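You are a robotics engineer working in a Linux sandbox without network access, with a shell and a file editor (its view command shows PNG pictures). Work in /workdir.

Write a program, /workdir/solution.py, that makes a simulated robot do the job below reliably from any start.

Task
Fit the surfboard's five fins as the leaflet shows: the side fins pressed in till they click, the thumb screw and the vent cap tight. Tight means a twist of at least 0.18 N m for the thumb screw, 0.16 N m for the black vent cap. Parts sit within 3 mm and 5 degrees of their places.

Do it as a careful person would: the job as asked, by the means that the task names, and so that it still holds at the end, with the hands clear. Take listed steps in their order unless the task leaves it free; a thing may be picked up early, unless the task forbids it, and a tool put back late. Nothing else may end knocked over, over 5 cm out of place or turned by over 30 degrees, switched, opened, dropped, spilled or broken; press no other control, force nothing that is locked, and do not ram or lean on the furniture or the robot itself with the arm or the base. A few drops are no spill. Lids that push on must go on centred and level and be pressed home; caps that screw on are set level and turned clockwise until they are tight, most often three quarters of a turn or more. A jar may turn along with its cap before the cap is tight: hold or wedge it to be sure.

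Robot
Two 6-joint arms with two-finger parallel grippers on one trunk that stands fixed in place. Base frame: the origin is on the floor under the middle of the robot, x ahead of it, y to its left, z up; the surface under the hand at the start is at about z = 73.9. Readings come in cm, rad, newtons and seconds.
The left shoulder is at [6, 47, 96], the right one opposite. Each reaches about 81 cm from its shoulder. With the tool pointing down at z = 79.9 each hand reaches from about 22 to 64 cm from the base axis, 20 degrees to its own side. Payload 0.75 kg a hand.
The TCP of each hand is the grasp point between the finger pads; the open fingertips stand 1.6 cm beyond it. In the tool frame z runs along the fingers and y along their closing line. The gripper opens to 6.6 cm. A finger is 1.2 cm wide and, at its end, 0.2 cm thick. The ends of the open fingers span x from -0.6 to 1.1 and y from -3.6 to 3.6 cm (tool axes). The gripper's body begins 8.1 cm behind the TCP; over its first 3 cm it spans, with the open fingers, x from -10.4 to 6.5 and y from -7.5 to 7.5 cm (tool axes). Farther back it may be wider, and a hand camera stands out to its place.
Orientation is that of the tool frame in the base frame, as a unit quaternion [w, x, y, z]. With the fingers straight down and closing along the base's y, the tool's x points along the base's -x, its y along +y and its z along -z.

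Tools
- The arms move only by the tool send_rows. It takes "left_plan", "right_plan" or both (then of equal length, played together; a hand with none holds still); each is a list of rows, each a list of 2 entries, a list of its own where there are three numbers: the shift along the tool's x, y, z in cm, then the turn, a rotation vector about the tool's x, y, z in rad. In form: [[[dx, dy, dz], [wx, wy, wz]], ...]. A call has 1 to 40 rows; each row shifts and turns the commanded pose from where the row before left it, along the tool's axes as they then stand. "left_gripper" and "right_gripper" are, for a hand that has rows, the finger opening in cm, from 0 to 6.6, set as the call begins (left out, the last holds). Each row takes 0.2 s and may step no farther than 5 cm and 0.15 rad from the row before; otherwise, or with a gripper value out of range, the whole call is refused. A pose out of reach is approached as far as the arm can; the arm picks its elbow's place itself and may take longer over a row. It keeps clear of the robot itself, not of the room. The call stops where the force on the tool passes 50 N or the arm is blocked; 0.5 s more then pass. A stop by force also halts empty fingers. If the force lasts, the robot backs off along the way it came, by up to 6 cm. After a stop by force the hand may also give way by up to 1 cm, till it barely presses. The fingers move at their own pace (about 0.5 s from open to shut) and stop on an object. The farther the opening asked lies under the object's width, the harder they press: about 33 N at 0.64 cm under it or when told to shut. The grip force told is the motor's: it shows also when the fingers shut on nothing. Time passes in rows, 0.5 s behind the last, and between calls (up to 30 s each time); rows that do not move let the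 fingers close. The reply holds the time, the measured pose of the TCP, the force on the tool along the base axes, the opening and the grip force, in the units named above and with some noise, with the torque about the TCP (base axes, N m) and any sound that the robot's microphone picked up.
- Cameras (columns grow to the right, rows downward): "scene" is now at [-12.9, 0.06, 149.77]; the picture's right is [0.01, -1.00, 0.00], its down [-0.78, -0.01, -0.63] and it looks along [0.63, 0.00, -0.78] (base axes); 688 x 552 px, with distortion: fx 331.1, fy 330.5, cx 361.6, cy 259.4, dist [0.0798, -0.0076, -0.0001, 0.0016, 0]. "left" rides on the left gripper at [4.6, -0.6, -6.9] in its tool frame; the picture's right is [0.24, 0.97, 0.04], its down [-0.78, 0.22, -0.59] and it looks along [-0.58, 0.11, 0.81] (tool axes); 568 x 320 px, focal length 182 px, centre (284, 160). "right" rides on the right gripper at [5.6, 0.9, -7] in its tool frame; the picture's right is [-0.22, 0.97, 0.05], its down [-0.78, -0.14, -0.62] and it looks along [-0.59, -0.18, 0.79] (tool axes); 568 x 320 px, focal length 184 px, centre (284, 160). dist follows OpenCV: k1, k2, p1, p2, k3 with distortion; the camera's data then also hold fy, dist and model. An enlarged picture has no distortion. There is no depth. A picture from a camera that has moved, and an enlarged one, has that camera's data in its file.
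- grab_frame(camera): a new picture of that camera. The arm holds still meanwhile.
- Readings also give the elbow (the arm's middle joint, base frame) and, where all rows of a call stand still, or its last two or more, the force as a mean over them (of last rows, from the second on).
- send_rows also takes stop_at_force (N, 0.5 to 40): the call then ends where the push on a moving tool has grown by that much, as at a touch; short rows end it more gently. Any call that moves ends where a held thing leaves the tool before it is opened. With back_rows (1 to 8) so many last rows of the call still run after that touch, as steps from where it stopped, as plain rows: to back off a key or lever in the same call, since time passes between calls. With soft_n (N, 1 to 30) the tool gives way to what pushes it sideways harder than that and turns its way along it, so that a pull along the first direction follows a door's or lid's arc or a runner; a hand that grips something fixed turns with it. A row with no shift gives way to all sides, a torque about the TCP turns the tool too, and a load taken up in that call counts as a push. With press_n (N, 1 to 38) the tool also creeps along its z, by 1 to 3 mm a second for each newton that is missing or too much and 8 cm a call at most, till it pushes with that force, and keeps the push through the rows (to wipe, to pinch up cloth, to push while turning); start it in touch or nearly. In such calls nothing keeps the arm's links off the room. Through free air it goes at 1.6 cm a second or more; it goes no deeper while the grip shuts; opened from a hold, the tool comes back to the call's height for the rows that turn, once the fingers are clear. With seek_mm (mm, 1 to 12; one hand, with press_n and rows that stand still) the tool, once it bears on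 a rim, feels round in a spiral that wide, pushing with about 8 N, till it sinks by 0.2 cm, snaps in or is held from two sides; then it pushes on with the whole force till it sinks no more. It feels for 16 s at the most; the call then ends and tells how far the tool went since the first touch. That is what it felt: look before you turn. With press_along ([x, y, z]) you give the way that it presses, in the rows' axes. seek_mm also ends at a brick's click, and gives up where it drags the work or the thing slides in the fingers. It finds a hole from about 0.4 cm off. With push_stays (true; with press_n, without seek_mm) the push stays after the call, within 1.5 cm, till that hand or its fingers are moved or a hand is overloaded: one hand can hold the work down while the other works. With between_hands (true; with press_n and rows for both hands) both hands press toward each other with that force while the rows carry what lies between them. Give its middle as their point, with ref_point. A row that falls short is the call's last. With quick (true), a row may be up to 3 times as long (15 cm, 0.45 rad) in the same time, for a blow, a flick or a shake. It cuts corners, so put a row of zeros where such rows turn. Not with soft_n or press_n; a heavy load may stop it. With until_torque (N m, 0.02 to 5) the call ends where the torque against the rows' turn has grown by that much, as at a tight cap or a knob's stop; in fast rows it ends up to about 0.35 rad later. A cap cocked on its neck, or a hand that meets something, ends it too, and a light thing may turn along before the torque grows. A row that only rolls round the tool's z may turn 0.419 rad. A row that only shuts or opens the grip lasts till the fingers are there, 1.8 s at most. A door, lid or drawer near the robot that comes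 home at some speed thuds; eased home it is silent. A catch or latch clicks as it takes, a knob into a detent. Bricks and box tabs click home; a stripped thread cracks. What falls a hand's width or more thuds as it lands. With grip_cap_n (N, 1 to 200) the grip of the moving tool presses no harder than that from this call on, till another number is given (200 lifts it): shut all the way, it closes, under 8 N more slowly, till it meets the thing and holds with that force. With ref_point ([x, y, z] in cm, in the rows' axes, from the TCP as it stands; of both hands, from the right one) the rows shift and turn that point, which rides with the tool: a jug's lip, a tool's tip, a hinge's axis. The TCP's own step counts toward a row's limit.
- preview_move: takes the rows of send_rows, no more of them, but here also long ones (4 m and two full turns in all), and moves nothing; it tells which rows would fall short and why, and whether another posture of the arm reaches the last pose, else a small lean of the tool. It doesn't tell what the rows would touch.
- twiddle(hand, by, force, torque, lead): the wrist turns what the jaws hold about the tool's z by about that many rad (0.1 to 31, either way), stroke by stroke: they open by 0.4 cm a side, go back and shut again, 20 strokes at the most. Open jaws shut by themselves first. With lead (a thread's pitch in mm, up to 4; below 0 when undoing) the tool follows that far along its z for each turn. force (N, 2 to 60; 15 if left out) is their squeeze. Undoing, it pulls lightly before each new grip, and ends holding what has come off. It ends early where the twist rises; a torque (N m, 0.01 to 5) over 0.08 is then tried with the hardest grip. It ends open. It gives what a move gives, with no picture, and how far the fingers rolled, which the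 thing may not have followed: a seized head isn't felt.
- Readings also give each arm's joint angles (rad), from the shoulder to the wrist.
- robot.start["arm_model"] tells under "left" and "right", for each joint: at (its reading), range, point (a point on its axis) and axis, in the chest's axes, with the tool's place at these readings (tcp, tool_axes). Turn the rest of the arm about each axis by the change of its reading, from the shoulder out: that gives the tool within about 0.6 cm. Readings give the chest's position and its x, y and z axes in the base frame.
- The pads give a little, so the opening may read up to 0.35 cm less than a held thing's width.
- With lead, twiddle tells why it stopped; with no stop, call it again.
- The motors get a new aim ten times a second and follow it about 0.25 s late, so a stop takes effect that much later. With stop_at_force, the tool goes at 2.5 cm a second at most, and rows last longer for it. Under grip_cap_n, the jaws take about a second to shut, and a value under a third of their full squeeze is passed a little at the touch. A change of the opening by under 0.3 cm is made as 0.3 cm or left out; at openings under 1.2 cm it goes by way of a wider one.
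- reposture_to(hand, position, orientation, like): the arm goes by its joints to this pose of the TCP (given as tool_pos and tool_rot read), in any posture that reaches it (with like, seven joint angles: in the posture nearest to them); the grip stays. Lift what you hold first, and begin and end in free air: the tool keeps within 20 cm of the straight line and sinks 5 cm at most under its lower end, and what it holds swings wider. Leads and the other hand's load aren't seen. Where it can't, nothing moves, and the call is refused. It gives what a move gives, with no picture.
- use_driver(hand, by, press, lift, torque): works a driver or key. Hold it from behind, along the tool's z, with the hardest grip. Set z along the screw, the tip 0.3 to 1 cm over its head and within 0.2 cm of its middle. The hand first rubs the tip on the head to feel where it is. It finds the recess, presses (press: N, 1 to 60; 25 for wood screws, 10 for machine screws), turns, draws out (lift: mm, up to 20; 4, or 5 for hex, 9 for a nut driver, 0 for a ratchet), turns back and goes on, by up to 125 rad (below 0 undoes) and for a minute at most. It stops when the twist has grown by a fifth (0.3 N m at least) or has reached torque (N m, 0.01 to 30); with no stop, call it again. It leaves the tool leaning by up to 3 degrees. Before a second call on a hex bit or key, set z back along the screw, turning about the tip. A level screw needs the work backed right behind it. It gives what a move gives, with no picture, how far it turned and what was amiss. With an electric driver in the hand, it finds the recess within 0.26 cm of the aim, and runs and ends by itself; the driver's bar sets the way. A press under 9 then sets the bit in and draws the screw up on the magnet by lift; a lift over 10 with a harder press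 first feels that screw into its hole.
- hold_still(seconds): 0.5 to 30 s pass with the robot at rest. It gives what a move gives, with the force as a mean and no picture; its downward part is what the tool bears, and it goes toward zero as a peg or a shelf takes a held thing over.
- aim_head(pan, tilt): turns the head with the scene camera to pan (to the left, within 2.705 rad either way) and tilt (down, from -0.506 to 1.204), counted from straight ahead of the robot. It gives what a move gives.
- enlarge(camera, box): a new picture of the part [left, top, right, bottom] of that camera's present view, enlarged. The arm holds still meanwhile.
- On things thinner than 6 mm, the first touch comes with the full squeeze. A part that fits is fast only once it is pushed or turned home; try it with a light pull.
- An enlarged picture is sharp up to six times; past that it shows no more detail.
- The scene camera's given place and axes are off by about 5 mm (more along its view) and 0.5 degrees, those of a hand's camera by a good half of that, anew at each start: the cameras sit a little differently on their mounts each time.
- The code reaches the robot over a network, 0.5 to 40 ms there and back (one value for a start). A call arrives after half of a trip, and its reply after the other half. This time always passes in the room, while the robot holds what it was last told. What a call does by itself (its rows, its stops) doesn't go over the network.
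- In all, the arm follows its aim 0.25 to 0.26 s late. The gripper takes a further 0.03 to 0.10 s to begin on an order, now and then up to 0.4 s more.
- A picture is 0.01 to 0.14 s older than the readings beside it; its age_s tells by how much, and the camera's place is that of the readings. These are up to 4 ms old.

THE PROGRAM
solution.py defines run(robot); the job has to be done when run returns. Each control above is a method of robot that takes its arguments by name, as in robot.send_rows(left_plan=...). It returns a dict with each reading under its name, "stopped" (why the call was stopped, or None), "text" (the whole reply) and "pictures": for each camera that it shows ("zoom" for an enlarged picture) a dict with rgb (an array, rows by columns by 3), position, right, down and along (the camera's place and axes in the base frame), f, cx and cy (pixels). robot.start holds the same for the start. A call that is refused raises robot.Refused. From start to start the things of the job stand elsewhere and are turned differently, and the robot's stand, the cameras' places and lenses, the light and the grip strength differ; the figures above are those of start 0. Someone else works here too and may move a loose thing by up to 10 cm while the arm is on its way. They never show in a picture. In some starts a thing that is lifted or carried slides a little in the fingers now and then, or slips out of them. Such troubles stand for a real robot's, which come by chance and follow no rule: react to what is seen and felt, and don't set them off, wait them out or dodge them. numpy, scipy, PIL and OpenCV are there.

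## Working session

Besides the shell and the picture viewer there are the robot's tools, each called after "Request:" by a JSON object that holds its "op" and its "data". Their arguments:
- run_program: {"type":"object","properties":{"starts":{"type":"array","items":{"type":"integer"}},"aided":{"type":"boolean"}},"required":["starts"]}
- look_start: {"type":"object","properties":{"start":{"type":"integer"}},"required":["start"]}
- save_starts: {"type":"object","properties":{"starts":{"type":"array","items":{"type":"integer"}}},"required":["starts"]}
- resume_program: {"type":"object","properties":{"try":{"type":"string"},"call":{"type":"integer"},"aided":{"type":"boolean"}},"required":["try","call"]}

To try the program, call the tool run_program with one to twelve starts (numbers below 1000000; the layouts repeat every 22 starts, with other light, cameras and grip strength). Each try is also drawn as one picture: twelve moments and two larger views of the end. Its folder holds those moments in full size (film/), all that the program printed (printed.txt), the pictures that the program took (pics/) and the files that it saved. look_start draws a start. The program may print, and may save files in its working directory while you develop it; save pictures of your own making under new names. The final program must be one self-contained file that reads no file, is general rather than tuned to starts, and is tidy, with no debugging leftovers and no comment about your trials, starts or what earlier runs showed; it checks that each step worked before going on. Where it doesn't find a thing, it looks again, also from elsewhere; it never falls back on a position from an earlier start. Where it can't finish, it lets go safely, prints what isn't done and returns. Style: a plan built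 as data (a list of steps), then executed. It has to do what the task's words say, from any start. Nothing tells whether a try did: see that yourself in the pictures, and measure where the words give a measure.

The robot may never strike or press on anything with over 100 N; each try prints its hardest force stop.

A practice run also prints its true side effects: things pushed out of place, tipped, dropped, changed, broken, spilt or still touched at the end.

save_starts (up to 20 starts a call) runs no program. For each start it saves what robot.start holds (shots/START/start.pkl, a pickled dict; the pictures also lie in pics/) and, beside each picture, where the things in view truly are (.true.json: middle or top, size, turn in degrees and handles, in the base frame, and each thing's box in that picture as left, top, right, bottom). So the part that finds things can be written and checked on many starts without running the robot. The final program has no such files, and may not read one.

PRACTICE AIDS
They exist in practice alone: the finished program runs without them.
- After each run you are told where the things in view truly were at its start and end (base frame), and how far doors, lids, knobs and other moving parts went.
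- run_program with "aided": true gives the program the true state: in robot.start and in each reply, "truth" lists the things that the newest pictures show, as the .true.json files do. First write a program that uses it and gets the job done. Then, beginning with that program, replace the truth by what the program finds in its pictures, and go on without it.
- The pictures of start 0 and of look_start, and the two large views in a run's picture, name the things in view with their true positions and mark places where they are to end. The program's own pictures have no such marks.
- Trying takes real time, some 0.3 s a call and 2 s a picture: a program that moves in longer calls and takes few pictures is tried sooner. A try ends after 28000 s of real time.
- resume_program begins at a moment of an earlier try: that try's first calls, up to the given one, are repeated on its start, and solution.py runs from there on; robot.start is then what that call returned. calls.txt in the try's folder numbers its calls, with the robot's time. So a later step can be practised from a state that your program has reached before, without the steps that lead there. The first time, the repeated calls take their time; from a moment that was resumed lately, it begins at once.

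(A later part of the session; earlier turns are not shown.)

```bash
cd /workdir && wc -l src/* && cat dev/mock.txt | cut -c1-220 | head -80
```

```text
   69 src/10_geom.py
  268 src/20_arm.py
  154 src/30_picture.py
   44 src/35_board.py
  170 src/37_shapes.py
  179 src/40_rig.py
   87 src/45_part.py
  212 src/50_fins.py
  198 src/60_knobs.py
   31 src/70_plan.py
 1412 total
0 ok 310 
1 ok 310 
2 ok 311 
3 ok 306 r screw holder waiting move_holder:1258<fetch_holder 0.1; r hand waiting move_holder:1258<fetch_holder 0.1; r hand waiting move_holder:1258<return_holder 0.1; r screw holder waiting move_holder:1258<return_holde
4 ok 319 
5 ok 311 r screw holder waiting move_holder:1258<fetch_holder 0.1; r hand waiting move_holder:1258<fetch_holder 0.2; r screw holder waiting move_holder:1258<return_holder 0.1; r hand waiting move_holder:1258<return_holde
6 ok 307 
7 ok 310 
8 ok 307 
9 ok 310 
10 ok 322 
11 ok 308 
12 ok 310 r hand waiting move_holder:1249<fetch_holder 0.8; r hand waiting move_holder:1253<fetch_holder 0.6; r hand waiting move_holder:1254<fetch_holder 0.2; r hand holder move_holder:1254<fetch_holder 0.2; r hand hold
13 ok 311 
14 ok 322 
15 ok 307 
16 ok 310 
17 ok 308 
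18 ok 322 
19 ok 313 r hand waiting move_holder:1249<fetch_holder 0.4; r hand waiting move_holder:1253<fetch_holder 0.6; r hand waiting move_holder:1254<fetch_holder 0.1; r hand holder move_holder:1254<fetch_holder 0.6; r hand hold
20 ok 306 
21 ok 311 r screw holder centre move_holder:1258<fetch_holder 0.9; r screw holder centre move_holder:1258<return_holder 0.9
```

```bash
cd /workdir && cat src/10_geom.py src/20_arm.py
```

```text
import itertools

import cv2
import numpy as np
from scipy.optimize import least_squares
from scipy.spatial import KDTree
from scipy.spatial.transform import Rotation

inv, norm, rad = np.linalg.inv, np.linalg.norm, np.radians
X, Y, Z = np.eye(3)


class Trouble(Exception):
    """A step did not work."""


# ---------------------------------------------------------------- geometry

def turn(vector):
    return Rotation.from_rotvec(vector).as_matrix()


def frame(axes=np.eye(3), place=(0, 0, 0)):
    pose = np.eye(4)
    pose[:3, :3], pose[:3, 3] = axes, place
    return pose


def carry(pose, points):
    return np.asarray(points, float) @ pose[:3, :3].T + pose[:3, 3]


def shifted(pose, by):
    return frame(pose[:3, :3], pose[:3, 3] + by)


def nudged(pose, by):
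    """The pose shifted by by[:3] and turned about its own origin by by[3:]."""
    return frame(turn(by[3:]) @ pose[:3, :3], pose[:3, 3] + by[:3])


def gap(start, goal):
    """The nudge that takes start to goal."""
    spin = Rotation.from_matrix(goal[:3, :3] @ start[:3, :3].T).as_rotvec()
    return np.r_[goal[:3, 3] - start[:3, 3], spin]


def unit(vectors):
    return vectors / (norm(vectors, axis=-1, keepdims=True) + 1e-12)


def upright(place, yaw):
    return frame(turn(Z * yaw), place)


def yaw_of(pose):
    return np.arctan2(pose[1, 0], pose[0, 0])


def tilt_of(pose):
    return np.arccos(np.clip(pose[2, 2], -1, 1))


def hand_pose(place, yaw=0, lean=0, side=0):
    """Fingers down with the tool's x along yaw, then leant toward its x and y (degrees)."""
    down = np.diag([1., -1, -1])
    return frame(turn(Z * rad(yaw)) @ down @ turn(Y * rad(lean)) @ turn(-X * rad(side)), place)


# ---------------------------------------------------------------- the arms

def about(axis, angle):
    c, s = np.cos(angle), np.sin(angle)
    i, j = (axis + 1) % 3, (axis + 2) % 3
    axes = np.eye(3)
    axes[i, i], axes[i, j], axes[j, i], axes[j, j] = c, -s, s, c
    return axes


def gripper_pieces(opening, count=3):
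    """Points that fill the fingers, rail, body, camera mount and camera, in the tool frame."""
    # Each piece is lofted between two sections: x from, x to, y from, y to, z.
    half = opening / 2
    finger = np.array([(-.25, .9, half - .03, half + .2, 1.7), (-2.8, 2.5, half + .5, half + 2.8, -4.6),
                       (-2.2, 2.6, half + .5, half + 2.8, -7.3)])
    lofts = [finger[k:k + 2] * (1, 1, sign, sign, 1) for k in (0, 1) for sign in (1, -1)]
    lofts += [[(-2, 2, -7.5, 7.5, -7.3), (-2.5, 2.5, -7.5, 7.5, -10.3)], [(-4, 3, -3, 3, -8.3), (-3.3, 3.3, -3.3, 3.3, -20)],
              [(-10.4, -9, -2.2, 2.2, -9), (-11.4, -4, -2.2, 2.2, -12.5)], [(4.5, 6.5, -2, 2, -6.8), (2, 6.5, -2, 2, -9.4)]]
    shares = np.linspace(0, 1, count)
    return [np.array([(x0 + (x1 - x0) * u, y0 + (y1 - y0) * v, z) for x0, x1, y0, y1, z in np.linspace(*loft, count)
                      for u in shares for v in shares]) for loft in lofts]


class Arm:
    """Kinematics, calibration and motion of one arm. Poses are true ones unless called read."""

    JOINTS = [0, 1, 3, 4, 5, 6]
    PLAY = np.array([3, 13, 9, 4.5, 4, 3]) * 1e-3     # a command leads its joint by this
    END_MARGIN = np.array([.1, .075, .24, .12, .1, .12])
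    STIFFNESS = np.array([230, 250, 230, 80, 100, 20])  # N m for each rad
    STILL = [[0, 0, 0], [0, 0, 0]]

    def __init__(self, link, side):
        self.link, self.side = link, side
        model = link.robot.start["arm_model"][side]
        chest = np.array(link.robot.start["chest position"])
        points = np.array(model["point"])[self.JOINTS] + chest
        upper = points[2] - points[1]
        self.shoulder, self.sign = points[1], np.sign(model["axis"][0][2])
        self.upper, self.fore = norm(upper), norm(points[4] - points[2])
        self.hand = norm(model["tcp"] + chest - points[4])
        outward = about(2, self.sign * model["at"][0]) @ X
        self.crook = np.arctan2(upper @ outward, upper[2]) - model["at"][1]
        low, high = np.array(model["range"])[self.JOINTS].T
        self.low, self.high = low + self.END_MARGIN, high - self.END_MARGIN
        self.offset, self.flex = np.zeros(6), np.zeros(6)
        self.eye = inv(self.read_pose()) @ Picture(side, link.robot.start["pictures"][side]).pose
        self.local = np.zeros(6)        # what the last look near here found amiss
        self.lead = np.zeros(6)         # commanded minus read joint angles
        self.load = np.zeros(6)         # the part of that which presses on something
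        self.play = self.PLAY           # as learnt so far
        self.slid = np.zeros(6)         # the way in which each joint last moved slowly

    def reading(self, name):
        return self.link.state[f"{self.side}_{name}"]

    def read_pose(self):
        w, x, y, z = self.reading("tool_rot")
        return frame(Rotation.from_quat([x, y, z, w]).as_matrix(), self.reading("tool_pos"))

    def joints(self):
        pose = self.read_pose()
        angles = np.array(self.reading("joint angles"))[self.JOINTS]
        weights = np.repeat([1 / .02, 1 / .0006], 3)
        slope = self.jacobian(angles) * weights[:, None]
        miss = gap(self.forward(angles), pose) * weights
        return angles + np.linalg.solve(slope.T @ slope + np.eye(6) / .001 ** 2, slope.T @ miss)

    def chain(self, q):
        """The tool's pose, and a point and the direction of each joint's axis."""
        waist = about(2, self.sign * q[0])
        fore = waist @ about(1, q[1] + q[2])
        rolled = fore @ about(2, self.sign * q[3])
        hand = rolled @ about(1, q[4]) @ about(2, self.sign * q[5])
        elbow = self.shoulder + waist @ about(1, q[1] + self.crook) @ Z * self.upper
        wrist = elbow + fore[:, 2] * self.fore
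        points = np.array([self.shoulder, self.shoulder, elbow, wrist, wrist, wrist])
        axes = np.array([self.sign * Z, waist[:, 1], waist[:, 1], self.sign * fore[:, 2],
                         rolled[:, 1], self.sign * hand[:, 2]])
        return frame(hand, wrist + hand[:, 2] * self.hand), points, axes

    def forward(self, q):
        return self.chain(q)[0]

    def jacobian(self, q):
        tool, points, axes = self.chain(q)
        return np.r_[np.cross(axes, tool[:3, 3] - points).T, axes.T]

    def weight_torques(self, q):
        """Rough torques (N m) that the links' weight puts on the joints."""
        tool, points, axes = self.chain(q)
        shoulder, elbow, wrist = points[1:4]
        middles = np.array([.3 * shoulder + .7 * elbow, .37 * elbow + .63 * wrist,
                            .48 * wrist + .52 * tool[:3, 3] - tool[:3, 0]])
        borne = np.array([[1, 1, 1]] * 2 + [[0, 1, 1]] + [[0, 0, 1]] * 3) * [.8, .73, .72]
        moments = borne @ middles - borne.sum(1)[:, None] * points
        return .0981 * (moments[:, 0] * axes[:, 1] - moments[:, 1] * axes[:, 0])

    def inverse(self, pose):
        """Joint angles for a pose, elbow up; a pose beyond reach gives the stretched arm."""
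        wrist = pose[:3, 3] - pose[:3, 2] * self.hand - self.shoulder
        heading = np.arctan2(wrist[1], wrist[0])
        cosine = (wrist @ wrist - self.upper ** 2 - self.fore ** 2) / (2 * self.upper * self.fore)
        bend = np.arccos(np.clip(cosine, -1, 1))
        slope = np.arctan2(norm(wrist[:2]), wrist[2]) - np.arctan2(
            self.fore * np.sin(bend), self.upper + self.fore * np.cos(bend))
        rest = (about(2, heading) @ about(1, slope + bend)).T @ pose[:3, :3]
        return np.array([self.sign * heading, slope - self.crook, bend + self.crook,
                         self.sign * np.arctan2(rest[1, 2], rest[0, 2]),
                         np.arccos(np.clip(rest[2, 2], -1, 1)),
                         self.sign * np.arctan2(rest[2, 1], -rest[2, 0])])

    def hidden(self, q):
        """By how much the joints truly stand beyond their readings."""
        return self.offset + self.flex * self.weight_torques(q)

    def pose(self):
        q = self.joints()
        return nudged(self.forward(q + self.hidden(q)), self.local)

    def joints_for(self, pose):
        q = self.inverse(nudged(pose, -self.local))
        return q - self.hidden(q)

    def outward(self, pose):
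        return unit((pose[:3, 3] - self.hand * pose[:3, 2] - self.shoulder) * [1, 1, 0])

    def leeway(self, *poses, spare=.5):
        """The least angle left to any joint's end at the poses, moved spare cm outward; below 0 is out of reach."""
        q = np.array([self.joints_for(shifted(pose, spare * self.outward(pose))) for pose in poses])
        return min((q - self.low).min(), (self.high - q).min(), q[:, 4].min() - .15)

    def reachable(self, pose, leeway=.05, spare=.5, most=25.):
        """The pose, drawn toward the shoulder as far as is needed to reach it."""
        nearer = (shifted(pose, -by * self.outward(pose)) for by in most * np.linspace(0, 1, 30) ** 2)
        return next((each for each in nearer if self.leeway(each, spare=spare) > leeway), pose)

    def path_to(self, goal, step):
        """Joint angles row by row: along a straight line if the arm can follow one."""
        start = self.pose()
        way = gap(start, goal)
        first, last = self.joints(), np.clip(self.joints_for(goal), self.low, self.high)
        length = max(norm(way[:3]), 28 * norm(way[3:]), 14 * abs(last - first).max()) / step
        rows = np.arange(1, np.ceil(length + 2 * min(1, length / 3)) + 1)
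        pace = np.minimum(np.minimum(rows, rows[::-1]), 3)
        shares = np.cumsum(pace) / pace.sum()
        poses = [nudged(start, way * share) for share in shares]
        path = np.array([self.joints_for(pose) for pose in poses])
        beyond = abs(path - np.clip(path, self.low, self.high)).max()
        if length * step > 6 and (beyond > 0 or abs(np.diff(np.r_[[first], path], axis=0)).max() > .35):
            return first + np.outer(shares, last - first)
        return np.clip(path, self.low, self.high)

    def drive(self, commands, grip=None, **options):
        """Send rows that take the commanded joint angles through commands; tell whether all ran."""
        commands = [self.joints() + self.lead, *np.clip(commands, self.low - .01, self.high + .01)]
        rows = []
        for before, after in itertools.pairwise(map(self.forward, commands)):
            way = gap(before, after)
            count = int(max(norm(way[:3]) / 4.8, norm(way[3:]) / .145)) + 1
            for k in range(count):
                axes = nudged(before, way * k / count)[:3, :3]
                rows.append((way.reshape(2, 3) @ axes / count).tolist())
        if grip is not None:
            options[f"{self.side}_gripper"] = float(grip)
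        for k in range(0, len(rows), 40):
            reply = self.link.act("send_rows", **{f"{self.side}_plan": rows[k:k + 40]}, **options)
            if reply["stopped"] or "out of reach" in reply["text"]:
                self.lead = np.zeros(6)
                return False
        self.lead = commands[-1] - self.joints()
        return True

    def follow(self, path, grip=None, load=None):
        """Take the read joint angles through path, leading each joint by what its friction needs.

        load is a further lead that makes the tool press. In free air a joint that has moved
        slowly is taken to lead by just its play, and one that has turned back tells that play."""
        first, free = self.joints(), load is None and not self.load.any()
        lead = self.lead if free else np.clip(self.lead - self.load, -self.play, self.play)
        path = [*path, *[path[-1]] * (0 if free else 3 - len(path))]
        loads = np.linspace(self.load, np.zeros(6) if load is None else load, 4)
        commands, ways = [], np.zeros(6)
        for k, (before, q) in enumerate(itertools.pairwise([first, *path])):
            way = np.sign(q - before) * (abs(q - before) * len(path) > .0008)
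            lead = np.where(way, way * np.clip(way * lead, self.play, 1.5 * self.play), lead)
            ways = np.where(way, way, ways)
            commands.append(q + lead + loads[min(k + 1, 3)])
        done = self.drive(commands, grip)
        self.load = loads[-1] * done
        moved = self.joints() - first
        slid = ways * (done & free & (ways * moved > .001) & (abs(moved).max() < .04 * len(path)))
        learnt = self.play + .15 * (slid * self.slid < 0) * (slid * self.lead - self.play)
        self.play = np.clip(learnt, self.PLAY / 3, self.PLAY * 3)
        self.slid = np.where(abs(moved) > .001, slid, self.slid)
        self.lead = np.where(slid, (self.lead + slid * self.play) / 2, self.lead)
        if free and abs(moved).max() > .1:
            self.lead = np.clip(self.lead, -self.play, self.play)
        return done

    def move(self, goal, step=3., grip=None, within=None):
        """Move through free air; with within (cm), correct till the tool is that close."""
        goal = self.reachable(goal, 0, 0, 1.5)
        done = self.follow(self.path_to(goal, step), grip)
        for _ in range(5 if within else 0):
            miss = gap(self.pose(), goal)
            if not done or max(norm(miss[:3]), 6 * norm(miss[3:])) < within:
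                break
            done = self.move(goal, .5)
        return done

    def travel(self, goal, over, grip=None, step=3.):
        """Go to goal by way of that height."""
        for pose in (self.pose(), goal):
            if pose[2, 3] < over - 1:
                self.move(self.reachable(shifted(pose, Z * (over - pose[2, 3])), 0), step)
        self.local = np.zeros(6)
        return self.move(goal, min(step, 2.), grip)

    def bear(self, goals, force, point):
        """Move through the poses while bearing down with that force at the point."""
        q = self.joints()
        q += self.hidden(q)
        wrench = np.r_[-Z, np.cross(point - self.forward(q)[:3, 3], -Z)] * force / 100
        path = np.clip([self.joints_for(goal) for goal in goals], self.low, self.high)
        return self.follow(path, load=self.jacobian(q).T @ wrench / self.STIFFNESS)

    def roll_to(self, angle, step=.14, **options):
        """Turn the last joint alone."""
        start = self.joints() + self.lead
        count = int(abs(angle - start[5]) / step) + 1
        return self.drive(np.linspace(start, np.r_[start[:5], angle], count + 1)[1:], **options)

    def twist(self):
        """The torque against a clockwise turn, as a mean of several readings."""
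        return np.mean([self.link.act("hold_still", seconds=.5)[f"{self.side}_ft_torque"][2] for _ in range(4)])

    def relax(self):
        """Stop pressing."""
        self.drive(np.linspace(self.joints() + self.lead, self.joints(), 4)[1:])
        self.load = np.zeros(6)

    def grip(self, width):
        """Set the opening and tell what it comes to."""
        self.link.act("send_rows", **{f"{self.side}_plan": [self.STILL] * 4,
                                      f"{self.side}_gripper": float(width)})
        return self.reading("width")


class Link:
    """The robot, its newest readings and the sounds it has heard."""

    def __init__(self, robot):
        self.robot, self.state, self.heard = robot, dict(robot.start), []

    def act(self, control, **arguments):
        reply = getattr(self.robot, control)(**arguments)
        self.state.update(reply)
        self.heard += [word for word in ("click", "snap", "thud", "crack") if word in reply["text"]]
        return reply

    def picture(self, camera, box=None):
        if box is None:
            return Picture(camera, self.robot.grab_frame(camera=camera)["pictures"][camera])
        return Picture(camera, self.robot.enlarge(camera=camera, box=box)["pictures"]["zoom"])
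```

```bash
cd /workdir && cat src/30_picture.py src/35_board.py src/37_shapes.py
```

```text
# ---------------------------------------------------------------- pictures

class Picture:
    """A picture and its camera; pose is the camera's, as told at first and corrected later."""

    def __init__(self, camera, data):
        self.camera, self.rgb = camera, np.array(data["rgb"], np.float32, order="C")
        left, _, right = np.linalg.svd(np.array([data["right"], data["down"], data["along"]]).T)
        self.told = self.pose = frame(left @ right, data["position"])
        self.focal = np.array([data["f"], data.get("fy", data["f"])])
        self.centre = np.array([data["cx"], data["cy"]]) - .5
        self.dist = data.get("dist")
        self.size = np.array(self.rgb.shape[1::-1])

    def pixels(self, seen):
        """Pixels of points given in the camera's frame."""
        flat = seen[..., :2] / np.maximum(seen[..., 2:], .05)
        if self.dist is not None:
            k1, k2, p1, p2, k3 = self.dist
            square = np.minimum((flat ** 2).sum(-1, keepdims=True), 3)
            flat = (flat * (1 + square * (k1 + square * (k2 + square * k3))
                            + 2 * (flat @ [p2, p1])[..., None]) + square * [p2, p1])
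        return flat * self.focal + self.centre

    def project(self, points):
        return self.pixels((points - self.pose[:3, 3]) @ self.pose[:3, :3])

    def rays(self, pixels):
        flat = (pixels - self.centre) / self.focal
        return unit(np.concatenate([flat, np.ones_like(flat[..., :1])], -1) @ self.pose[:3, :3].T)

    def slopes(self, points):
        """How the points' pixels change as the points move: n by 2 by 3."""
        steps = self.project(points[:, None] + .01 * np.eye(3)) - self.project(points)[:, None]
        return steps.transpose(0, 2, 1) / .01

    def box_round(self, points, most=6.):
        """The box to enlarge so that it shows the points."""
        pixels = np.clip(self.project(points), 0, self.size)
        low, high = pixels.min(0), pixels.max(0)
        half = self.size / 2 * np.clip(((high - low) / self.size).max(), 1 / most, .98)
        middle = np.clip((low + high) / 2, half, self.size - half - 1)
        return [int(value) for value in (*(middle - half), *(middle + half))]

    def hide(self, points):
        """Blank what the hull of the points covers."""
        seen = carry(inv(self.pose), points)
        pixels = self.pixels(seen[seen[:, 2] > .5]).round().astype(np.int32)
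        if len(pixels) > 2:
            cv2.fillConvexPoly(self.rgb, cv2.convexHull(pixels), (np.nan,) * 3)


def sample(image, pixels):
    """The image's values at the pixels; not a number outside it."""
    flat = np.clip(pixels.reshape(-1, 2), -9, 9999).astype(np.float32)
    block = np.resize(flat, (len(flat) // 1024 + 1, 1024, 2))
    values = cv2.remap(image, block, None, cv2.INTER_LINEAR, borderValue=(np.nan,) * 4)
    return values.reshape(-1, *image.shape[2:])[:len(flat)].reshape(pixels.shape[:-1] + image.shape[2:])


def blurred(image, sigma):
    return cv2.GaussianBlur(image, (0, 0), sigma)


def find_edges(picture, points, normals, reach, fitting):
    """Seek each outline point's edge across the outline, up to reach cm away.

    fitting(inside, outside) rates the colours on both sides from 0 to 1. Gives which points
    have an edge, the edges' pixels and the directions sought in."""
    slopes, starts = picture.slopes(points), picture.project(points)
    sight = points - picture.pose[:3, 3]
    along = unit(np.einsum("nij,nj->ni", slopes, np.cross(sight, normals)))
    across = along[:, ::-1] * [1, -1]
    per_cm = np.einsum("ni,nij,nj->n", across, slopes, normals)
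    across *= np.sign(per_cm)[:, None]
    span = np.clip(reach * picture.focal[0] / norm(sight, axis=1), 2, 70)
    steps = np.arange(-np.ceil(span.max()) - 5, np.ceil(span.max()) + 5.1, .5)
    lines = starts[:, None] + steps[:, None] * across[:, None]
    colours = sum(sample(picture.rgb, lines + k * along[:, None]) for k in (-1, 0, 1)) / 3
    inside, outside = colours[:, 2:-14], colours[:, 14:-2]
    change = np.nan_to_num(norm(colours[:, 10:-6] - colours[:, 6:-10], axis=2))
    peak = (change >= np.roll(change, 1, 1)) & (change >= np.roll(change, -1, 1))
    near = np.maximum(1 - .6 * (steps[8:-8] / span[:, None]) ** 2, 0) * (abs(steps[8:-8]) <= span[:, None])
    fit = np.nan_to_num(fitting(inside, outside))
    score = peak * (fit > .3) * (change > 8) * fit * np.sqrt(change) * near
    rows, best = np.arange(len(points)), score.argmax(1)
    window = colours[rows[:, None], best[:, None] + np.arange(3, 14)]
    first, jump = window[:, :2].mean(1), window[:, -2:].mean(1) - window[:, :2].mean(1)
    share = np.einsum("nkc,nc->nk", window[:, 2:-2] - first[:, None], jump) / ((jump ** 2).sum(1) + 1)[:, None]
    fine = 1.75 - np.clip(share, -.2, 1.2).sum(1) / 2
    found = (score[rows, best] > 0) & (abs(fine) < 1.2) & (sight @ picture.pose[:3, 2] > .5)
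    return found, starts + (steps[best + 8] + fine)[:, None] * across, across


class Body:
    """Something whose pose is fitted, expected near a pose with a spread (cm and rad) on its axes."""

    def __init__(self, shape, pose, spread=None):
        self.shape, self.pose, self.expected = shape, pose, pose
        self.spread = None if spread is None else np.repeat(spread, 6 // len(spread))
        self.seen, self.doubt = {}, None


def fit_outlines(pictures, bodies, reaches, camera_spread=None):
    """Move the free bodies, and the cameras named in camera_spread, till outlines lie on edges.

    Each body's seen then holds, by camera, the share of its outline that lies on an edge, and
    doubt its pose's covariance. Gives the free cameras as bodies."""
    cameras = {p.camera: Body(None, p.pose, camera_spread[p.camera])
               for p in pictures if p.camera in (camera_spread or {})}
    free = [body for body in (*bodies, *cameras.values()) if body.spread is not None]
    column = {body: slice(6 * k, 6 * k + 6) for k, body in enumerate(free)}
    prior = np.zeros((6 * len(free),) * 2)
    for body in free:
        axes = np.kron(np.eye(2), body.expected[:3, :3])
        prior[column[body], column[body]] = axes @ np.diag(body.spread ** -2.) @ axes.T
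    for reach in reaches:
        matches = []
        for picture, body in itertools.product(pictures, bodies):
            points, normals = body.shape.outline(carry(inv(body.pose), picture.pose[:3, 3]))
            found, edges, across = find_edges(picture, carry(body.pose, points), normals @ body.pose[:3, :3].T,
                                              reach, body.shape.fitting)
            matches.append((picture, body, points[found], edges[found], across[found], len(points)))
        for attempt in range(5):
            normal = prior.copy()
            pull = prior @ np.concatenate([gap(body.pose, body.expected) for body in free])
            for body in bodies:
                body.seen = {}
            for picture, body, points, edges, across, count in matches:
                places = carry(body.pose, points)
                slope = np.einsum("ni,nij->nj", across, picture.slopes(places))
                miss = ((edges - picture.project(places)) * across).sum(1)
                per_cm = picture.focal[0] / norm(places - picture.pose[:3, 3], axis=1)
                noise = np.hypot(.4, body.shape.ROUGH * per_cm)
                tolerance = np.maximum(noise, reach * per_cm * .5 * .7 ** attempt)
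                weight = .15 / noise ** 2 / (1 + (miss / tolerance / 1.5) ** 2) ** 2
                slopes = np.zeros((len(points), len(prior)))
                for mover, sign in ((body, 1), (cameras.get(picture.camera), -1)):
                    if mover in column:
                        slopes[:, column[mover]] = sign * np.c_[slope, np.cross(places - mover.pose[:3, 3], slope)]
                normal += slopes.T @ (slopes * weight[:, None])
                pull += slopes.T @ (miss * weight)
                share = (abs(miss) < 2.5 * noise).sum() / count
                body.seen[picture.camera] = max(share, body.seen.get(picture.camera, 0))
            doubt = inv(normal)
            for body in free:
                body.pose = nudged(body.pose, (doubt @ pull)[column[body]])
                body.doubt = doubt[column[body], column[body]]
            for picture in pictures:
                if picture.camera in cameras:
                    picture.pose = cameras[picture.camera].pose
    return cameras


# ---------------------------------------------------------------- the things' shapes
# Measures are in cm at size 1. A thing's x points to the board's tail and its z up.

class Boxes:
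    """The black boxes in the board's face; the origin is the middle of the centre fin's."""

    ROUGH = .01
    HEIGHT = 9.2        # of the face over the bench
    PLACES = {"centre": (0, 0, 12.8, 2.27), "screw": (-10, 0, 2.27, 1.97), "vent": (-23.5, 0, 2.76, 2.46),
              "far rear": (-4.5, 11.2, 6.45, 2.02), "near rear": (-4.5, -11.2, 6.45, 2.02),
              "far front": (-17.5, 15, 8.47, 2.02), "near front": (-17.5, -15, 8.47, 2.02)}
    HALF_WIDTHS = [(-90, 25), (-28, 22), (-10, 19), (0, 16), (7, 13), (12.8, 10)]

    def __init__(self, size):
        points, normals = [], []
        for (x, y, length, width), sign in itertools.product(self.PLACES.values(), (1, -1)):
            for t in np.linspace(.3 - length / 2, length / 2 - .3, int(length / .35)):
                points.append((x + t, y + sign * width / 2, 0))
                normals.append(sign * Y)
            for t in np.array([-.8, -.6, -.4, .4, .6, .8]) * width / 2:
                points.append((x + sign * length / 2, y + t, 0))
                normals.append(sign * X)
        self.points, self.normals = size * np.array(points), np.array(normals)

    def outline(self, eye):
        along = np.cross(Z, self.normals)
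        normals = unit(np.cross(self.points - eye, along))
        return self.points, normals * np.sign((normals * self.normals).sum(1))[:, None]

    @staticmethod
    def fitting(inside, outside):
        face = np.percentile(np.nan_to_num(outside[..., 1]), 85)
        return 1. * ((outside[..., 1] > np.maximum(1.4 * inside[..., 1] + 15, .55 * face))
                     & (outside[..., 1] > .95 * outside[..., 0]) & (inside[..., 0] < 1.4 * inside[..., 2] + 12))

    def contrast(self, picture, poses):
        """How well the boxes show, for each of the board's poses in the camera's frame."""
        green = blurred(picture.rgb[..., 1], 1.2)
        sides = [sample(green, picture.pixels((self.points[::3] + k * self.normals[::3])
                                              @ poses[:, :3, :3].transpose(0, 2, 1) + poses[:, None, :3, 3]))
                 for k in (-.6, .6, -2.9)]
        return np.nan_to_num(np.minimum(sides[1], sides[2]) - sides[0]).clip(-10, 80).mean(1)


def rim(line, across, half, radius=0., step=.3):
    """Both edges of a slab's rim: rows of place, outward normal, face normal and rounding."""
    rows = []
    for start, end in itertools.pairwise(np.asarray(line, float)):
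        outward, count = unit(np.cross(end - start, across)), int(norm(end - start) / step) + 1
        for k, side in itertools.product(range(count), (1, -1)):
            place = start + (end - start) * (k + .5) / count - radius * outward + side * (half - radius) * across
            rows.append([*place, *outward, *(side * across), radius])
    return rows


def ring(middle, radius, count=24):
    angles = np.linspace(0, 2 * np.pi, count + 1)[:, None]
    return middle + radius / np.cos(np.pi / count) * (np.cos(angles) * X + np.sin(angles) * Y)


def ramp(values, zero, one):
    return np.clip((values - zero) / (one - zero), 0, 1)


def weighted_median(values, weights):
    order = np.argsort(values)
    return values[order[np.searchsorted(np.cumsum(weights[order]), weights.sum() / 2)]]


def hue_purity_light(colours):
    red, green, blue = np.moveaxis(colours, -1, 0)
    light = colours.max(-1)
    hue = np.degrees(np.arctan2(3 ** .5 * (green - blue), 2 * red - green - blue))
    return hue, (light - colours.min(-1)) / (light + 8), light


class Solid:
    """A shape given by its edges. CREASES tells whether edges inside its outline show too."""

    ROUGH, CREASES = .02, False

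    def __init__(self, name, size, edges):
        self.name, self.size = name, size
        edges = np.array(edges)
        self.points, self.rounding = size * edges[:, :3], size * edges[:, 9]
        self.outward, self.faces = edges[:, 3:6], edges[:, 6:9]

    def outline(self, eye):
        """The points of the outline seen from eye, and their normals across the view."""
        rim_seen, face_seen = (((eye - self.points) * normals).sum(1) - self.rounding
                               for normals in (self.outward, self.faces))
        shown = (rim_seen * face_seen < 0) | (self.CREASES & (face_seen > 0))
        normals = unit(np.cross(eye - self.points, np.cross(self.outward, self.faces)))
        normals *= np.sign((normals * (self.outward + (rim_seen * face_seen < 0)[:, None] * self.faces)).sum(1))[:, None]
        return (self.points + self.rounding[:, None] * normals)[shown], normals[shown]

    def fitting(self, inside, outside):
        return ramp(norm(inside - outside, axis=-1), 4, 24)


class Fin(Solid):
    """The origin is the middle of the tab's top."""

    # The blade's outline from the foot of its leading edge on, in shares of its base and height.
    BLADE = np.array([(-.491, 0), (-.128, .56), (-.065, .646), (.018, .726), (.113, .791), (.51, .988),
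                      (.574, 1.001), (.649, .986), (.736, .927), (.735, .882), (.581, .742), (.523, .658),
                      (.454, .462), (.436, .376), (.436, .278), (.488, 0)])
    # Base, height, thickness, the tab's length, depth and thickness, and the hue.
    KINDS = {"red": [12.63, 13.33, .79, 11.07, 1.58, .65, 2], "orange": [10.89, 11.06, .645, 6.9, 1.4, .45, 19],
             "yellow": [8.24, 8.4, .645, 4.9, 1.4, .45, 48]}
    PLATE = [-11, -5.1, .89, .38, -10.05, .35]    # from, to, half width, thickness, the hole's place and radius
    ROUNDING = [.19]

    def __init__(self, name, size, seated=False):
        base, height, thick, length, depth, tab, self.hue = self.KINDS[name]
        end = 0 if seated else length / 2
        edges = rim(np.insert([(-end, 0), *(self.BLADE * (base, height)), (end, 0)], 1, 0, 1), Y, thick / 2, self.ROUNDING[0])
        if not seated:
            foot = np.array([(1, 0, -.1), (1, 0, -1), (-1, 0, -1), (-1, 0, -.1)]) * (length / 2, 0, depth)
            edges += rim(foot, Y, tab / 2, .1, .2)
        if name == "red":
            front, back, half, plate, hole, radius = self.PLATE
            sides = np.array([(back, half), (front, half), (front, -half), (back, -half)])
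            edges += rim(np.insert(sides, 2, plate / 2, 1), Z, plate / 2, .03)
        super().__init__(name, size, edges)
        self.base, self.height, self.thick, self.depth = size * np.array([base, height, thick, depth])
        self.seated, self.title = seated, f"{name} fin"

    def spot(self, along, up):
        return np.array([along * self.base, 0, up * self.height])

    def likeness(self, colours):
        hue, purity, light = hue_purity_light(colours)
        return ramp(abs(hue - self.hue), 20, 13) * ramp(purity, .35, .9) * ramp(light, 25, 90)

    def fitting(self, inside, outside):
        """Colours are rated against the fin's own, which is the commonest fin-like one inside."""
        inner = np.nan_to_num(inside[:, :inside.shape[1] // 2 + 1]).reshape(-1, 3)
        weights = self.likeness(inner) ** 2
        own_hue, own_purity, _ = (weighted_median(values, weights) for values in hue_purity_light(inner))

        def rating(colours):
            hue, purity, light = hue_purity_light(colours)
            return ramp(abs(hue - own_hue), 22, 6) * ramp(purity / (own_purity + .01), .15, .9) * ramp(light, 25, 70)

        return ramp(rating(inside) - rating(outside), 0, .4)


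class Knob(Solid):
    """The thumb screw or the vent cap; the origin is the middle of its head."""

    ROUGH = .04
    # The head's radius and height, how far below its middle the tip is, and that middle over the holder's top.
    KINDS = {"screw": [1.22, 1.25, 2.58, 1.18], "vent": [1.38, 1.38, 1.9, .82]}
    TITLES = {"screw": "thumb screw", "vent": "vent cap"}

    def __init__(self, name, size):
        radius, height = self.KINDS[name][:2]
        super().__init__(name, size, rim(ring(0 * Z, radius, 36), Z, height / 2, .05))
        self.radius, self.height, self.depth, self.stored = size * np.array(self.KINDS[name])
        self.CREASES, self.thick, self.title = name == "screw", 2 * self.radius, self.TITLES[name]

    def likeness(self, colours):
        _, purity, light = hue_purity_light(colours)
        return ramp(light, 110, 60) if self.name == "vent" else ramp(purity, .4, .2)

    def fitting(self, inside, outside):
        if self.name == "screw":
            return super().fitting(inside, outside)
        return ramp(outside.max(-1) / (inside.max(-1) + 5), 1.1, 2) * ramp(inside.max(-1), 150, 90)


class Block(Solid):
    """The screw holder; the origin is the middle of its top, with the vent cap toward x."""

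    CREASES = True
    LENGTH, WIDTH, HEIGHT = 12, 5, 2.4
    SEATS = {"screw": -3, "vent": 3}

    def __init__(self, size):
        corners = np.array([(1, 1, -1), (-1, 1, -1), (-1, -1, -1), (1, -1, -1), (1, 1, -1)])
        super().__init__("screw holder", size, rim(corners * (self.LENGTH, self.WIDTH, self.HEIGHT) / 2, Z, self.HEIGHT / 2))
        self.thick, self.depth, self.title = size * self.WIDTH, size * self.HEIGHT, self.name


def search(parts, picture, places, turns, margin=.4):
    """The score and pose of the best of all places and turns for a group of shapes with their poses."""
    maps = {shape: blurred(shape.likeness(picture.rgb).astype(np.float32), 1.) for shape, _ in parts}

    def scores(axes, spots, count, apart):
        total = 0
        for shape, seat in parts:
            pose = frame(axes) @ seat
            points, normals = shape.outline(carry(inv(pose), picture.pose[:3, 3] - spots.mean(0)))
            some = np.linspace(0, len(points) - 1, count + 2).astype(int)[1:-1]
            inside, outside = (sample(maps[shape], picture.project(carry(pose, (points + k * normals)[some]) + spots[:, None]))
                               for k in (-apart, apart))
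            total = total + np.nan_to_num(inside - outside).mean(1) / len(parts)
        return total

    best = -1, None
    for axes in turns:
        likely = places[np.argsort(scores(axes, places, 8, 1.5 * margin))[-100:]]
        fine = scores(axes, likely, 40, margin)
        if fine.max() > best[0]:
            best = fine.max(), frame(axes, likely[fine.argmax()])
    return best


def grid(low, high, height, cell):
    xs, ys = (np.arange(a, b + 1e-6, cell) for a, b in zip(low, high))
    return np.stack(np.broadcast_arrays(xs[:, None], ys, height), -1)
```

```bash
cd /workdir && cat src/40_rig.py src/45_part.py src/70_plan.py
```

```text
# ---------------------------------------------------------------- calibration

BENCH_HEIGHT = 73.9


class Rig:
    """Both arms and the head camera, calibrated against the boxes of the strapped-down board."""

    # Stations from which a hand looks at the board: the place from the centre box, yaw, lean, side.
    STATIONS = {
        "left": [((-8, 12, 19), 180, 0, 0), ((-3, 15, 18), 130, 10, 0), ((0, 17, 17), 90, 0, 0),
                 ((-6, 14, 17), 180, 5, -30), ((-3, 12, 15), -130, 20, 0), ((-2, 14, 18), -90, 15, 0),
                 ((2, 18, 14), -90, 55, 0), ((6, 18, 13), -90, 35, -15), ((-7, 14, 11), -90, 35, 0)],
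        "right": [((-15, -21, 22), -135, 0, 0), ((-11, -17, 21), -90, -10, 0), ((-9, -18, 23), 180, 0, 25),
                  ((-8, -16, 24), 135, 45, 15), ((-6, -13, 25), 90, 75, 0), ((-3, -12, 22), 90, 55, 0),
                  ((-7, -14, 24), 80, 62, -15)]}

    def __init__(self, robot):
        self.link = Link(robot)
        self.left, self.right = Arm(self.link, "left"), Arm(self.link, "right")
        self.arms = {"left": self.left, "right": self.right}
        self.views = {side: Picture(side, robot.start["pictures"][side]) for side in self.arms}
        self.told_eyes = {side: arm.eye for side, arm in self.arms.items()}
        self.size, self.board, self.head = 1., None, None
        self.sightings, self.errors = [], np.zeros(47)

    def look(self, camera, points=None, most=6.):
        """A picture, enlarged round the points if any, with the camera's calibrated pose."""
        pose = self.head if camera == "scene" else self.arms[camera].pose() @ self.arms[camera].eye
        self.views[camera].pose = pose
        picture = self.link.picture(camera, None if points is None else self.views[camera].box_round(points, most))
        picture.pose = pose
        return picture

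    def without_hands(self, picture):
        """The picture with the grippers' fingers blanked; for the head camera, all their parts."""
        for side, arm in self.arms.items():
            for piece in gripper_pieces(arm.reading("width"))[:4 if side == picture.camera else None]:
                if picture.camera in ("scene", side):
                    picture.hide(carry(arm.pose(), piece))
        return picture

    def measure(self, bodies, arm=None, reaches=(.8, .5, .3, .15)):
        """Fit the bodies to new pictures of the head and of the arm, whose pose is corrected too."""
        points = np.concatenate([carry(body.pose, body.shape.points) for body in bodies])
        pictures = [self.look("scene", np.r_[points + 1.5, points - 1.5])]
        if arm:
            pictures.append(self.without_hands(self.look(arm.side)))
        eyes = fit_outlines(pictures, [*bodies, Body(Boxes(self.size), self.board)], reaches,
                            arm and {arm.side: (.15, .004)})
        if arm:
            arm.local = arm.local + gap(arm.pose(), eyes[arm.side].pose @ inv(arm.eye))

    def park(self, arm):
        """Take the hand up and out of the head camera's view of the work."""
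        arm.travel(hand_pose(arm.shoulder + [24, 6, 12], 180), BENCH_HEIGHT + 29)

    def find_board(self):
        for arm in self.arms.values():
            self.park(arm)
        for pan, tilt in ((.1, .85), (.4, .8), (-.2, .8)):
            self.link.act("aim_head", pan=pan, tilt=tilt)
            view = self.views["scene"] = self.link.picture("scene")
            self.head = view.told
            self.size, self.board = self.search_board(view)
            boxes = Boxes(self.size)
            picture = self.look("scene", carry(self.board, 1.15 * boxes.points + X))
            board = Body(boxes, self.board, (2, 2, 4, .01, .01, .1))
            fit_outlines([picture], [board], (1, .7, .4, .2))
            if board.seen["scene"] > .6:
                self.sight("scene", [picture], board.pose)
                self.first_board, self.first_size = self.board, self.size
                return self.adjust()
        raise Trouble("the board's fin boxes are not to be seen")

    @staticmethod
    def search_board(view, cell=.35):
        """Match the boxes' pattern against the dark marks in a view from above."""
        plan = grid((15, -25), (90, 80), BENCH_HEIGHT + Boxes.HEIGHT, cell)
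        green = np.nan_to_num(sample(view.rgb, view.project(plan))[..., 1])
        dark = cv2.morphologyEx(green, cv2.MORPH_BLACKHAT, np.ones((13, 13)))
        span = np.arange(-66, 67) * cell
        offsets = np.stack(np.broadcast_arrays(span[:, None], span, 0.), -1)
        best = (-1,)
        for size, yaw in itertools.product(np.arange(.86, 1.15, .025), rad(np.arange(-120, -59, 2))):
            spots = offsets @ turn(Z * yaw) / size - 9 * X
            pattern = sum((abs(spots[..., 0] - x) < length / 2) & (abs(spots[..., 1] - y) < width / 2)
                          for x, y, length, width in Boxes.PLACES.values())
            _, score, _, (column, row) = cv2.minMaxLoc(
                cv2.matchTemplate(dark, pattern.astype(np.float32), cv2.TM_CCOEFF_NORMED))
            if score > best[0]:
                best = score, size, upright(plan[row + 66, column + 66], yaw) @ frame(place=9 * size * X)
        return best[1:]

    def sight(self, camera, pictures, board_pose):
        """Note where the pictures put their camera against the board, if they show enough of it."""
        board = Body(Boxes(self.size), board_pose)
        fit_outlines(pictures, [board], (1, .8, .5), {camera: (1, .05)})
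        eye = fit_outlines(pictures, [board], (.4, .25, .12), {camera: (3, .1)})[camera]
        if board.seen[camera] < .3:
            return False
        pose = inv(board_pose) @ eye.pose
        pose[:3, 3] /= self.size
        doubt = eye.doubt + np.diag(np.repeat([.04, .002], 3) ** 2) * (camera in self.arms)
        joints = self.arms[camera].joints() if camera in self.arms else None
        self.sightings.append((camera, joints, pose, np.linalg.cholesky(inv(doubt)).T))
        return True

    def adjust(self):
        """Fit the board's pose and size and the errors of cameras and joints to all sightings."""
        per_arm = np.r_[.015, .015, .015, .05, .05, .05, 1e-5, .001, .002, .015, .015, 1e-5, [.2] * 3, [.003] * 3]
        spread = np.r_[5, 5, 5, .2, .1, .3, .3, .5, [.005] * 3, per_arm, per_arm]

        def take(errors):
            values = errors * spread
            self.board = nudged(self.first_board, np.r_[values[:3], 0, 0, values[3]])
            self.size = self.first_size * (1 + values[4])
            self.head = self.views["scene"].told @ nudged(frame(), values[5:11])
            for (side, arm), own in zip(self.arms.items(), values[11:].reshape(2, 3, 6)):
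                arm.offset, arm.flex, arm.eye = own[0], own[1], nudged(self.told_eyes[side], own[2])

        def misfit(errors):
            take(errors)
            misses = [errors, [(self.bench - BENCH_HEIGHT) / .8]]
            for camera, joints, pose, weights in self.sightings:
                arm = self.arms.get(camera)
                expected = arm.forward(joints + arm.hidden(joints)) @ arm.eye if arm else self.head
                miss = weights @ gap(expected, self.board @ frame(pose[:3, :3], pose[:3, 3] * self.size))
                misses.append(miss / (1 + miss @ miss / 25) ** .3)
            return np.concatenate(misses)

        self.errors = least_squares(misfit, self.errors, ftol=1e-4, max_nfev=25).x
        take(self.errors)

    @property
    def bench(self):
        return self.board[2, 3] - Boxes.HEIGHT * self.size

    def seat(self, name):
        """The pose of a box's mouth."""
        return self.board @ frame(place=self.size * np.r_[Boxes.PLACES[name][:2], 0])

    def over_board(self, points, margin=0.):
        """Which points lie over or under the board, widened by the margin."""
        x, y, _ = carry(inv(self.board), points).T
        return abs(y) - margin < self.size * np.interp((x - margin) / self.size, *np.transpose(Boxes.HALF_WIDTHS), right=-99)

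    def calibrate(self, side):
        """Look at the board from several stations and learn how the arm's readings are off."""
        arm, count = self.arms[side], 0
        for place, *angles in self.STATIONS[side]:
            pose = arm.reachable(hand_pose(self.board[:3, 3] + place, *angles), .1)
            if arm.leeway(pose) < .05:
                continue
            arm.move(pose, grip=6.6)
            if self.sight_board(arm):
                count += 1
                if count in (1, 3):
                    self.adjust()
        if count < 4:
            raise Trouble(f"the {side} hand's camera does not find the board")
        self.adjust()
        self.park(arm)

    def sight_board(self, arm):
        boxes, picture = Boxes(self.size), self.without_hands(self.look(arm.side))
        swings = rad(list(itertools.product(np.arange(-11, 11.1, 1), np.arange(-11, 11.1, 1), np.arange(-8, 9, 2))))
        turned = np.tile(np.eye(4), (len(swings), 1, 1))
        turned[:, :3, :3] = turn(swings)
        best = turned[boxes.contrast(picture, turned @ inv(picture.pose) @ self.board).argmax()]
        seeming = carry(picture.pose @ best @ inv(picture.pose) @ self.board, 1.1 * boxes.points + X)
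        pictures, box = [picture], picture.box_round(seeming)
        if box[2] - box[0] < .6 * picture.size[0]:
            pictures.append(self.without_hands(self.look(arm.side, seeming)))
        for each in pictures:
            each.pose = each.pose @ inv(best)
        return self.sight(arm.side, pictures, self.board)


# ---------------------------------------------------------------- handling

class Lost(Trouble):
    """What the hand should hold is not in it."""


class Part:
    """A loose thing: where it stands, or where it sits in the hand that holds it."""

    def __init__(self, rig, shape, pose):
        self.rig, self.shape, self.arm, self.seat = rig, shape, None, pose

    @property
    def pose(self):
        return self.arm.pose() @ self.seat if self.arm else self.seat

    def put(self, pose, arm=None):
        self.arm, self.seat = arm, inv(arm.pose()) @ pose if arm else pose

    def hand_for(self, pose):
        """Where the hand has to be for the part to have that pose."""
        return pose @ inv(self.seat)

    def check_hold(self):
        if self.arm.reading("width") < .6 * self.shape.thick:
            raise Lost(f"the {self.arm.side} hand does not hold the {self.shape.title}")

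    def take(self, arm):
        pose = self.pose
        arm.grip(0)
        self.put(pose, arm)
        self.check_hold()

    def release(self, opening):
        arm = self.arm
        self.put(self.pose)
        arm.relax()
        arm.grip(opening)

    def depth(self, mouth):
        """How far the part is below the pose in which it just meets its hole."""
        return mouth[2, 3] - self.pose[2, 3]

    def bear(self, mouth, force, deeper, aside=(0, 0)):
        goal = shifted(mouth, np.r_[aside, -self.depth(mouth) - deeper])
        self.arm.bear([self.hand_for(goal)], force, mouth[:3, 3] - self.shape.depth * Z)
        self.check_hold()

    def sink(self, mouth, enough, aside=(0, 0)):
        """Lower the part lightly till it rests on something; tell whether it has sunk enough first."""
        force = 0
        for _ in range(16):
            before = self.depth(mouth)
            self.bear(mouth, force, .25, aside)
            if self.depth(mouth) > enough:
                return True
            if self.depth(mouth) < before + .08:
                force += 2.5
                if force > 5 or self.arm.reading("contact_force")[2] > 5:
                    break
        return False

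    def feel_in(self, mouth, enough, spread):
        """Lower the part into its hole; where it meets the rim, try again beside that."""
        angles = 2.4 * np.arange(8)
        for aside in spread * np.linspace(0, 1, 8)[:, None] * np.c_[np.cos(angles), np.sin(angles)]:
            self.arm.move(self.hand_for(shifted(mouth, np.r_[aside, -self.depth(mouth)])), .3, within=.07)
            if self.sink(mouth, enough, aside):
                return True
            self.bear(mouth, 0, -.25, aside)
        return False

    def lift_off(self, mouth, height):
        self.bear(mouth, 0, -.2)
        self.arm.move(self.hand_for(shifted(mouth, height * Z)), .5)


def backed(pose, by):
    """The hand's pose drawn back along its fingers."""
    return shifted(pose, -by * pose[:3, 2])


def clearance(hand, opening, obstacles):
    """The distance from the gripper at that pose to the nearest of the obstacles' points."""
    return obstacles.query(carry(hand, np.concatenate(gripper_pieces(opening, 5))))[0].min()


# ---------------------------------------------------------------- the job

def make_plan(rig, fins, knobs):
    """The steps in the leaflet's order: what each is called, what does it, and with which arguments."""
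    return [
        ("find the board", rig.find_board, ()),
        ("calibrate the left arm", rig.calibrate, ("left",)),
        ("calibrate the right arm", rig.calibrate, ("right",)),
        ("fit the red centre fin", fins.fit, ("centre",)),
        ("bring the screw holder within reach", knobs.fetch_holder, ()),
        ("screw the thumb screw tight", knobs.fit, ("screw", .18)),
        ("screw the vent cap tight", knobs.fit, ("vent", .16)),
        ("put the screw holder back", knobs.return_holder, ()),
        ("click in the far yellow fin", fins.fit, ("far rear",)),
        ("click in the near yellow fin", fins.fit, ("near rear",)),
        ("click in the far orange fin", fins.fit, ("far front",)),
        ("click in the near orange fin", fins.fit, ("near front",)),
    ]


def run(robot):
    rig = Rig(robot)
    fins = FinWork(rig)
    plan = make_plan(rig, fins, KnobWork(rig, fins))
    for number, (_, action, arguments) in enumerate(plan):
        try:
            action(*arguments)
        except (Trouble, robot.Refused) as trouble:
            print(f"Stopped: {trouble}. Not done: {'; '.join(step[0] for step in plan[number:])}.")
            return
    print("All five fins are fitted, and the thumb screw and the vent cap are tight.")
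```

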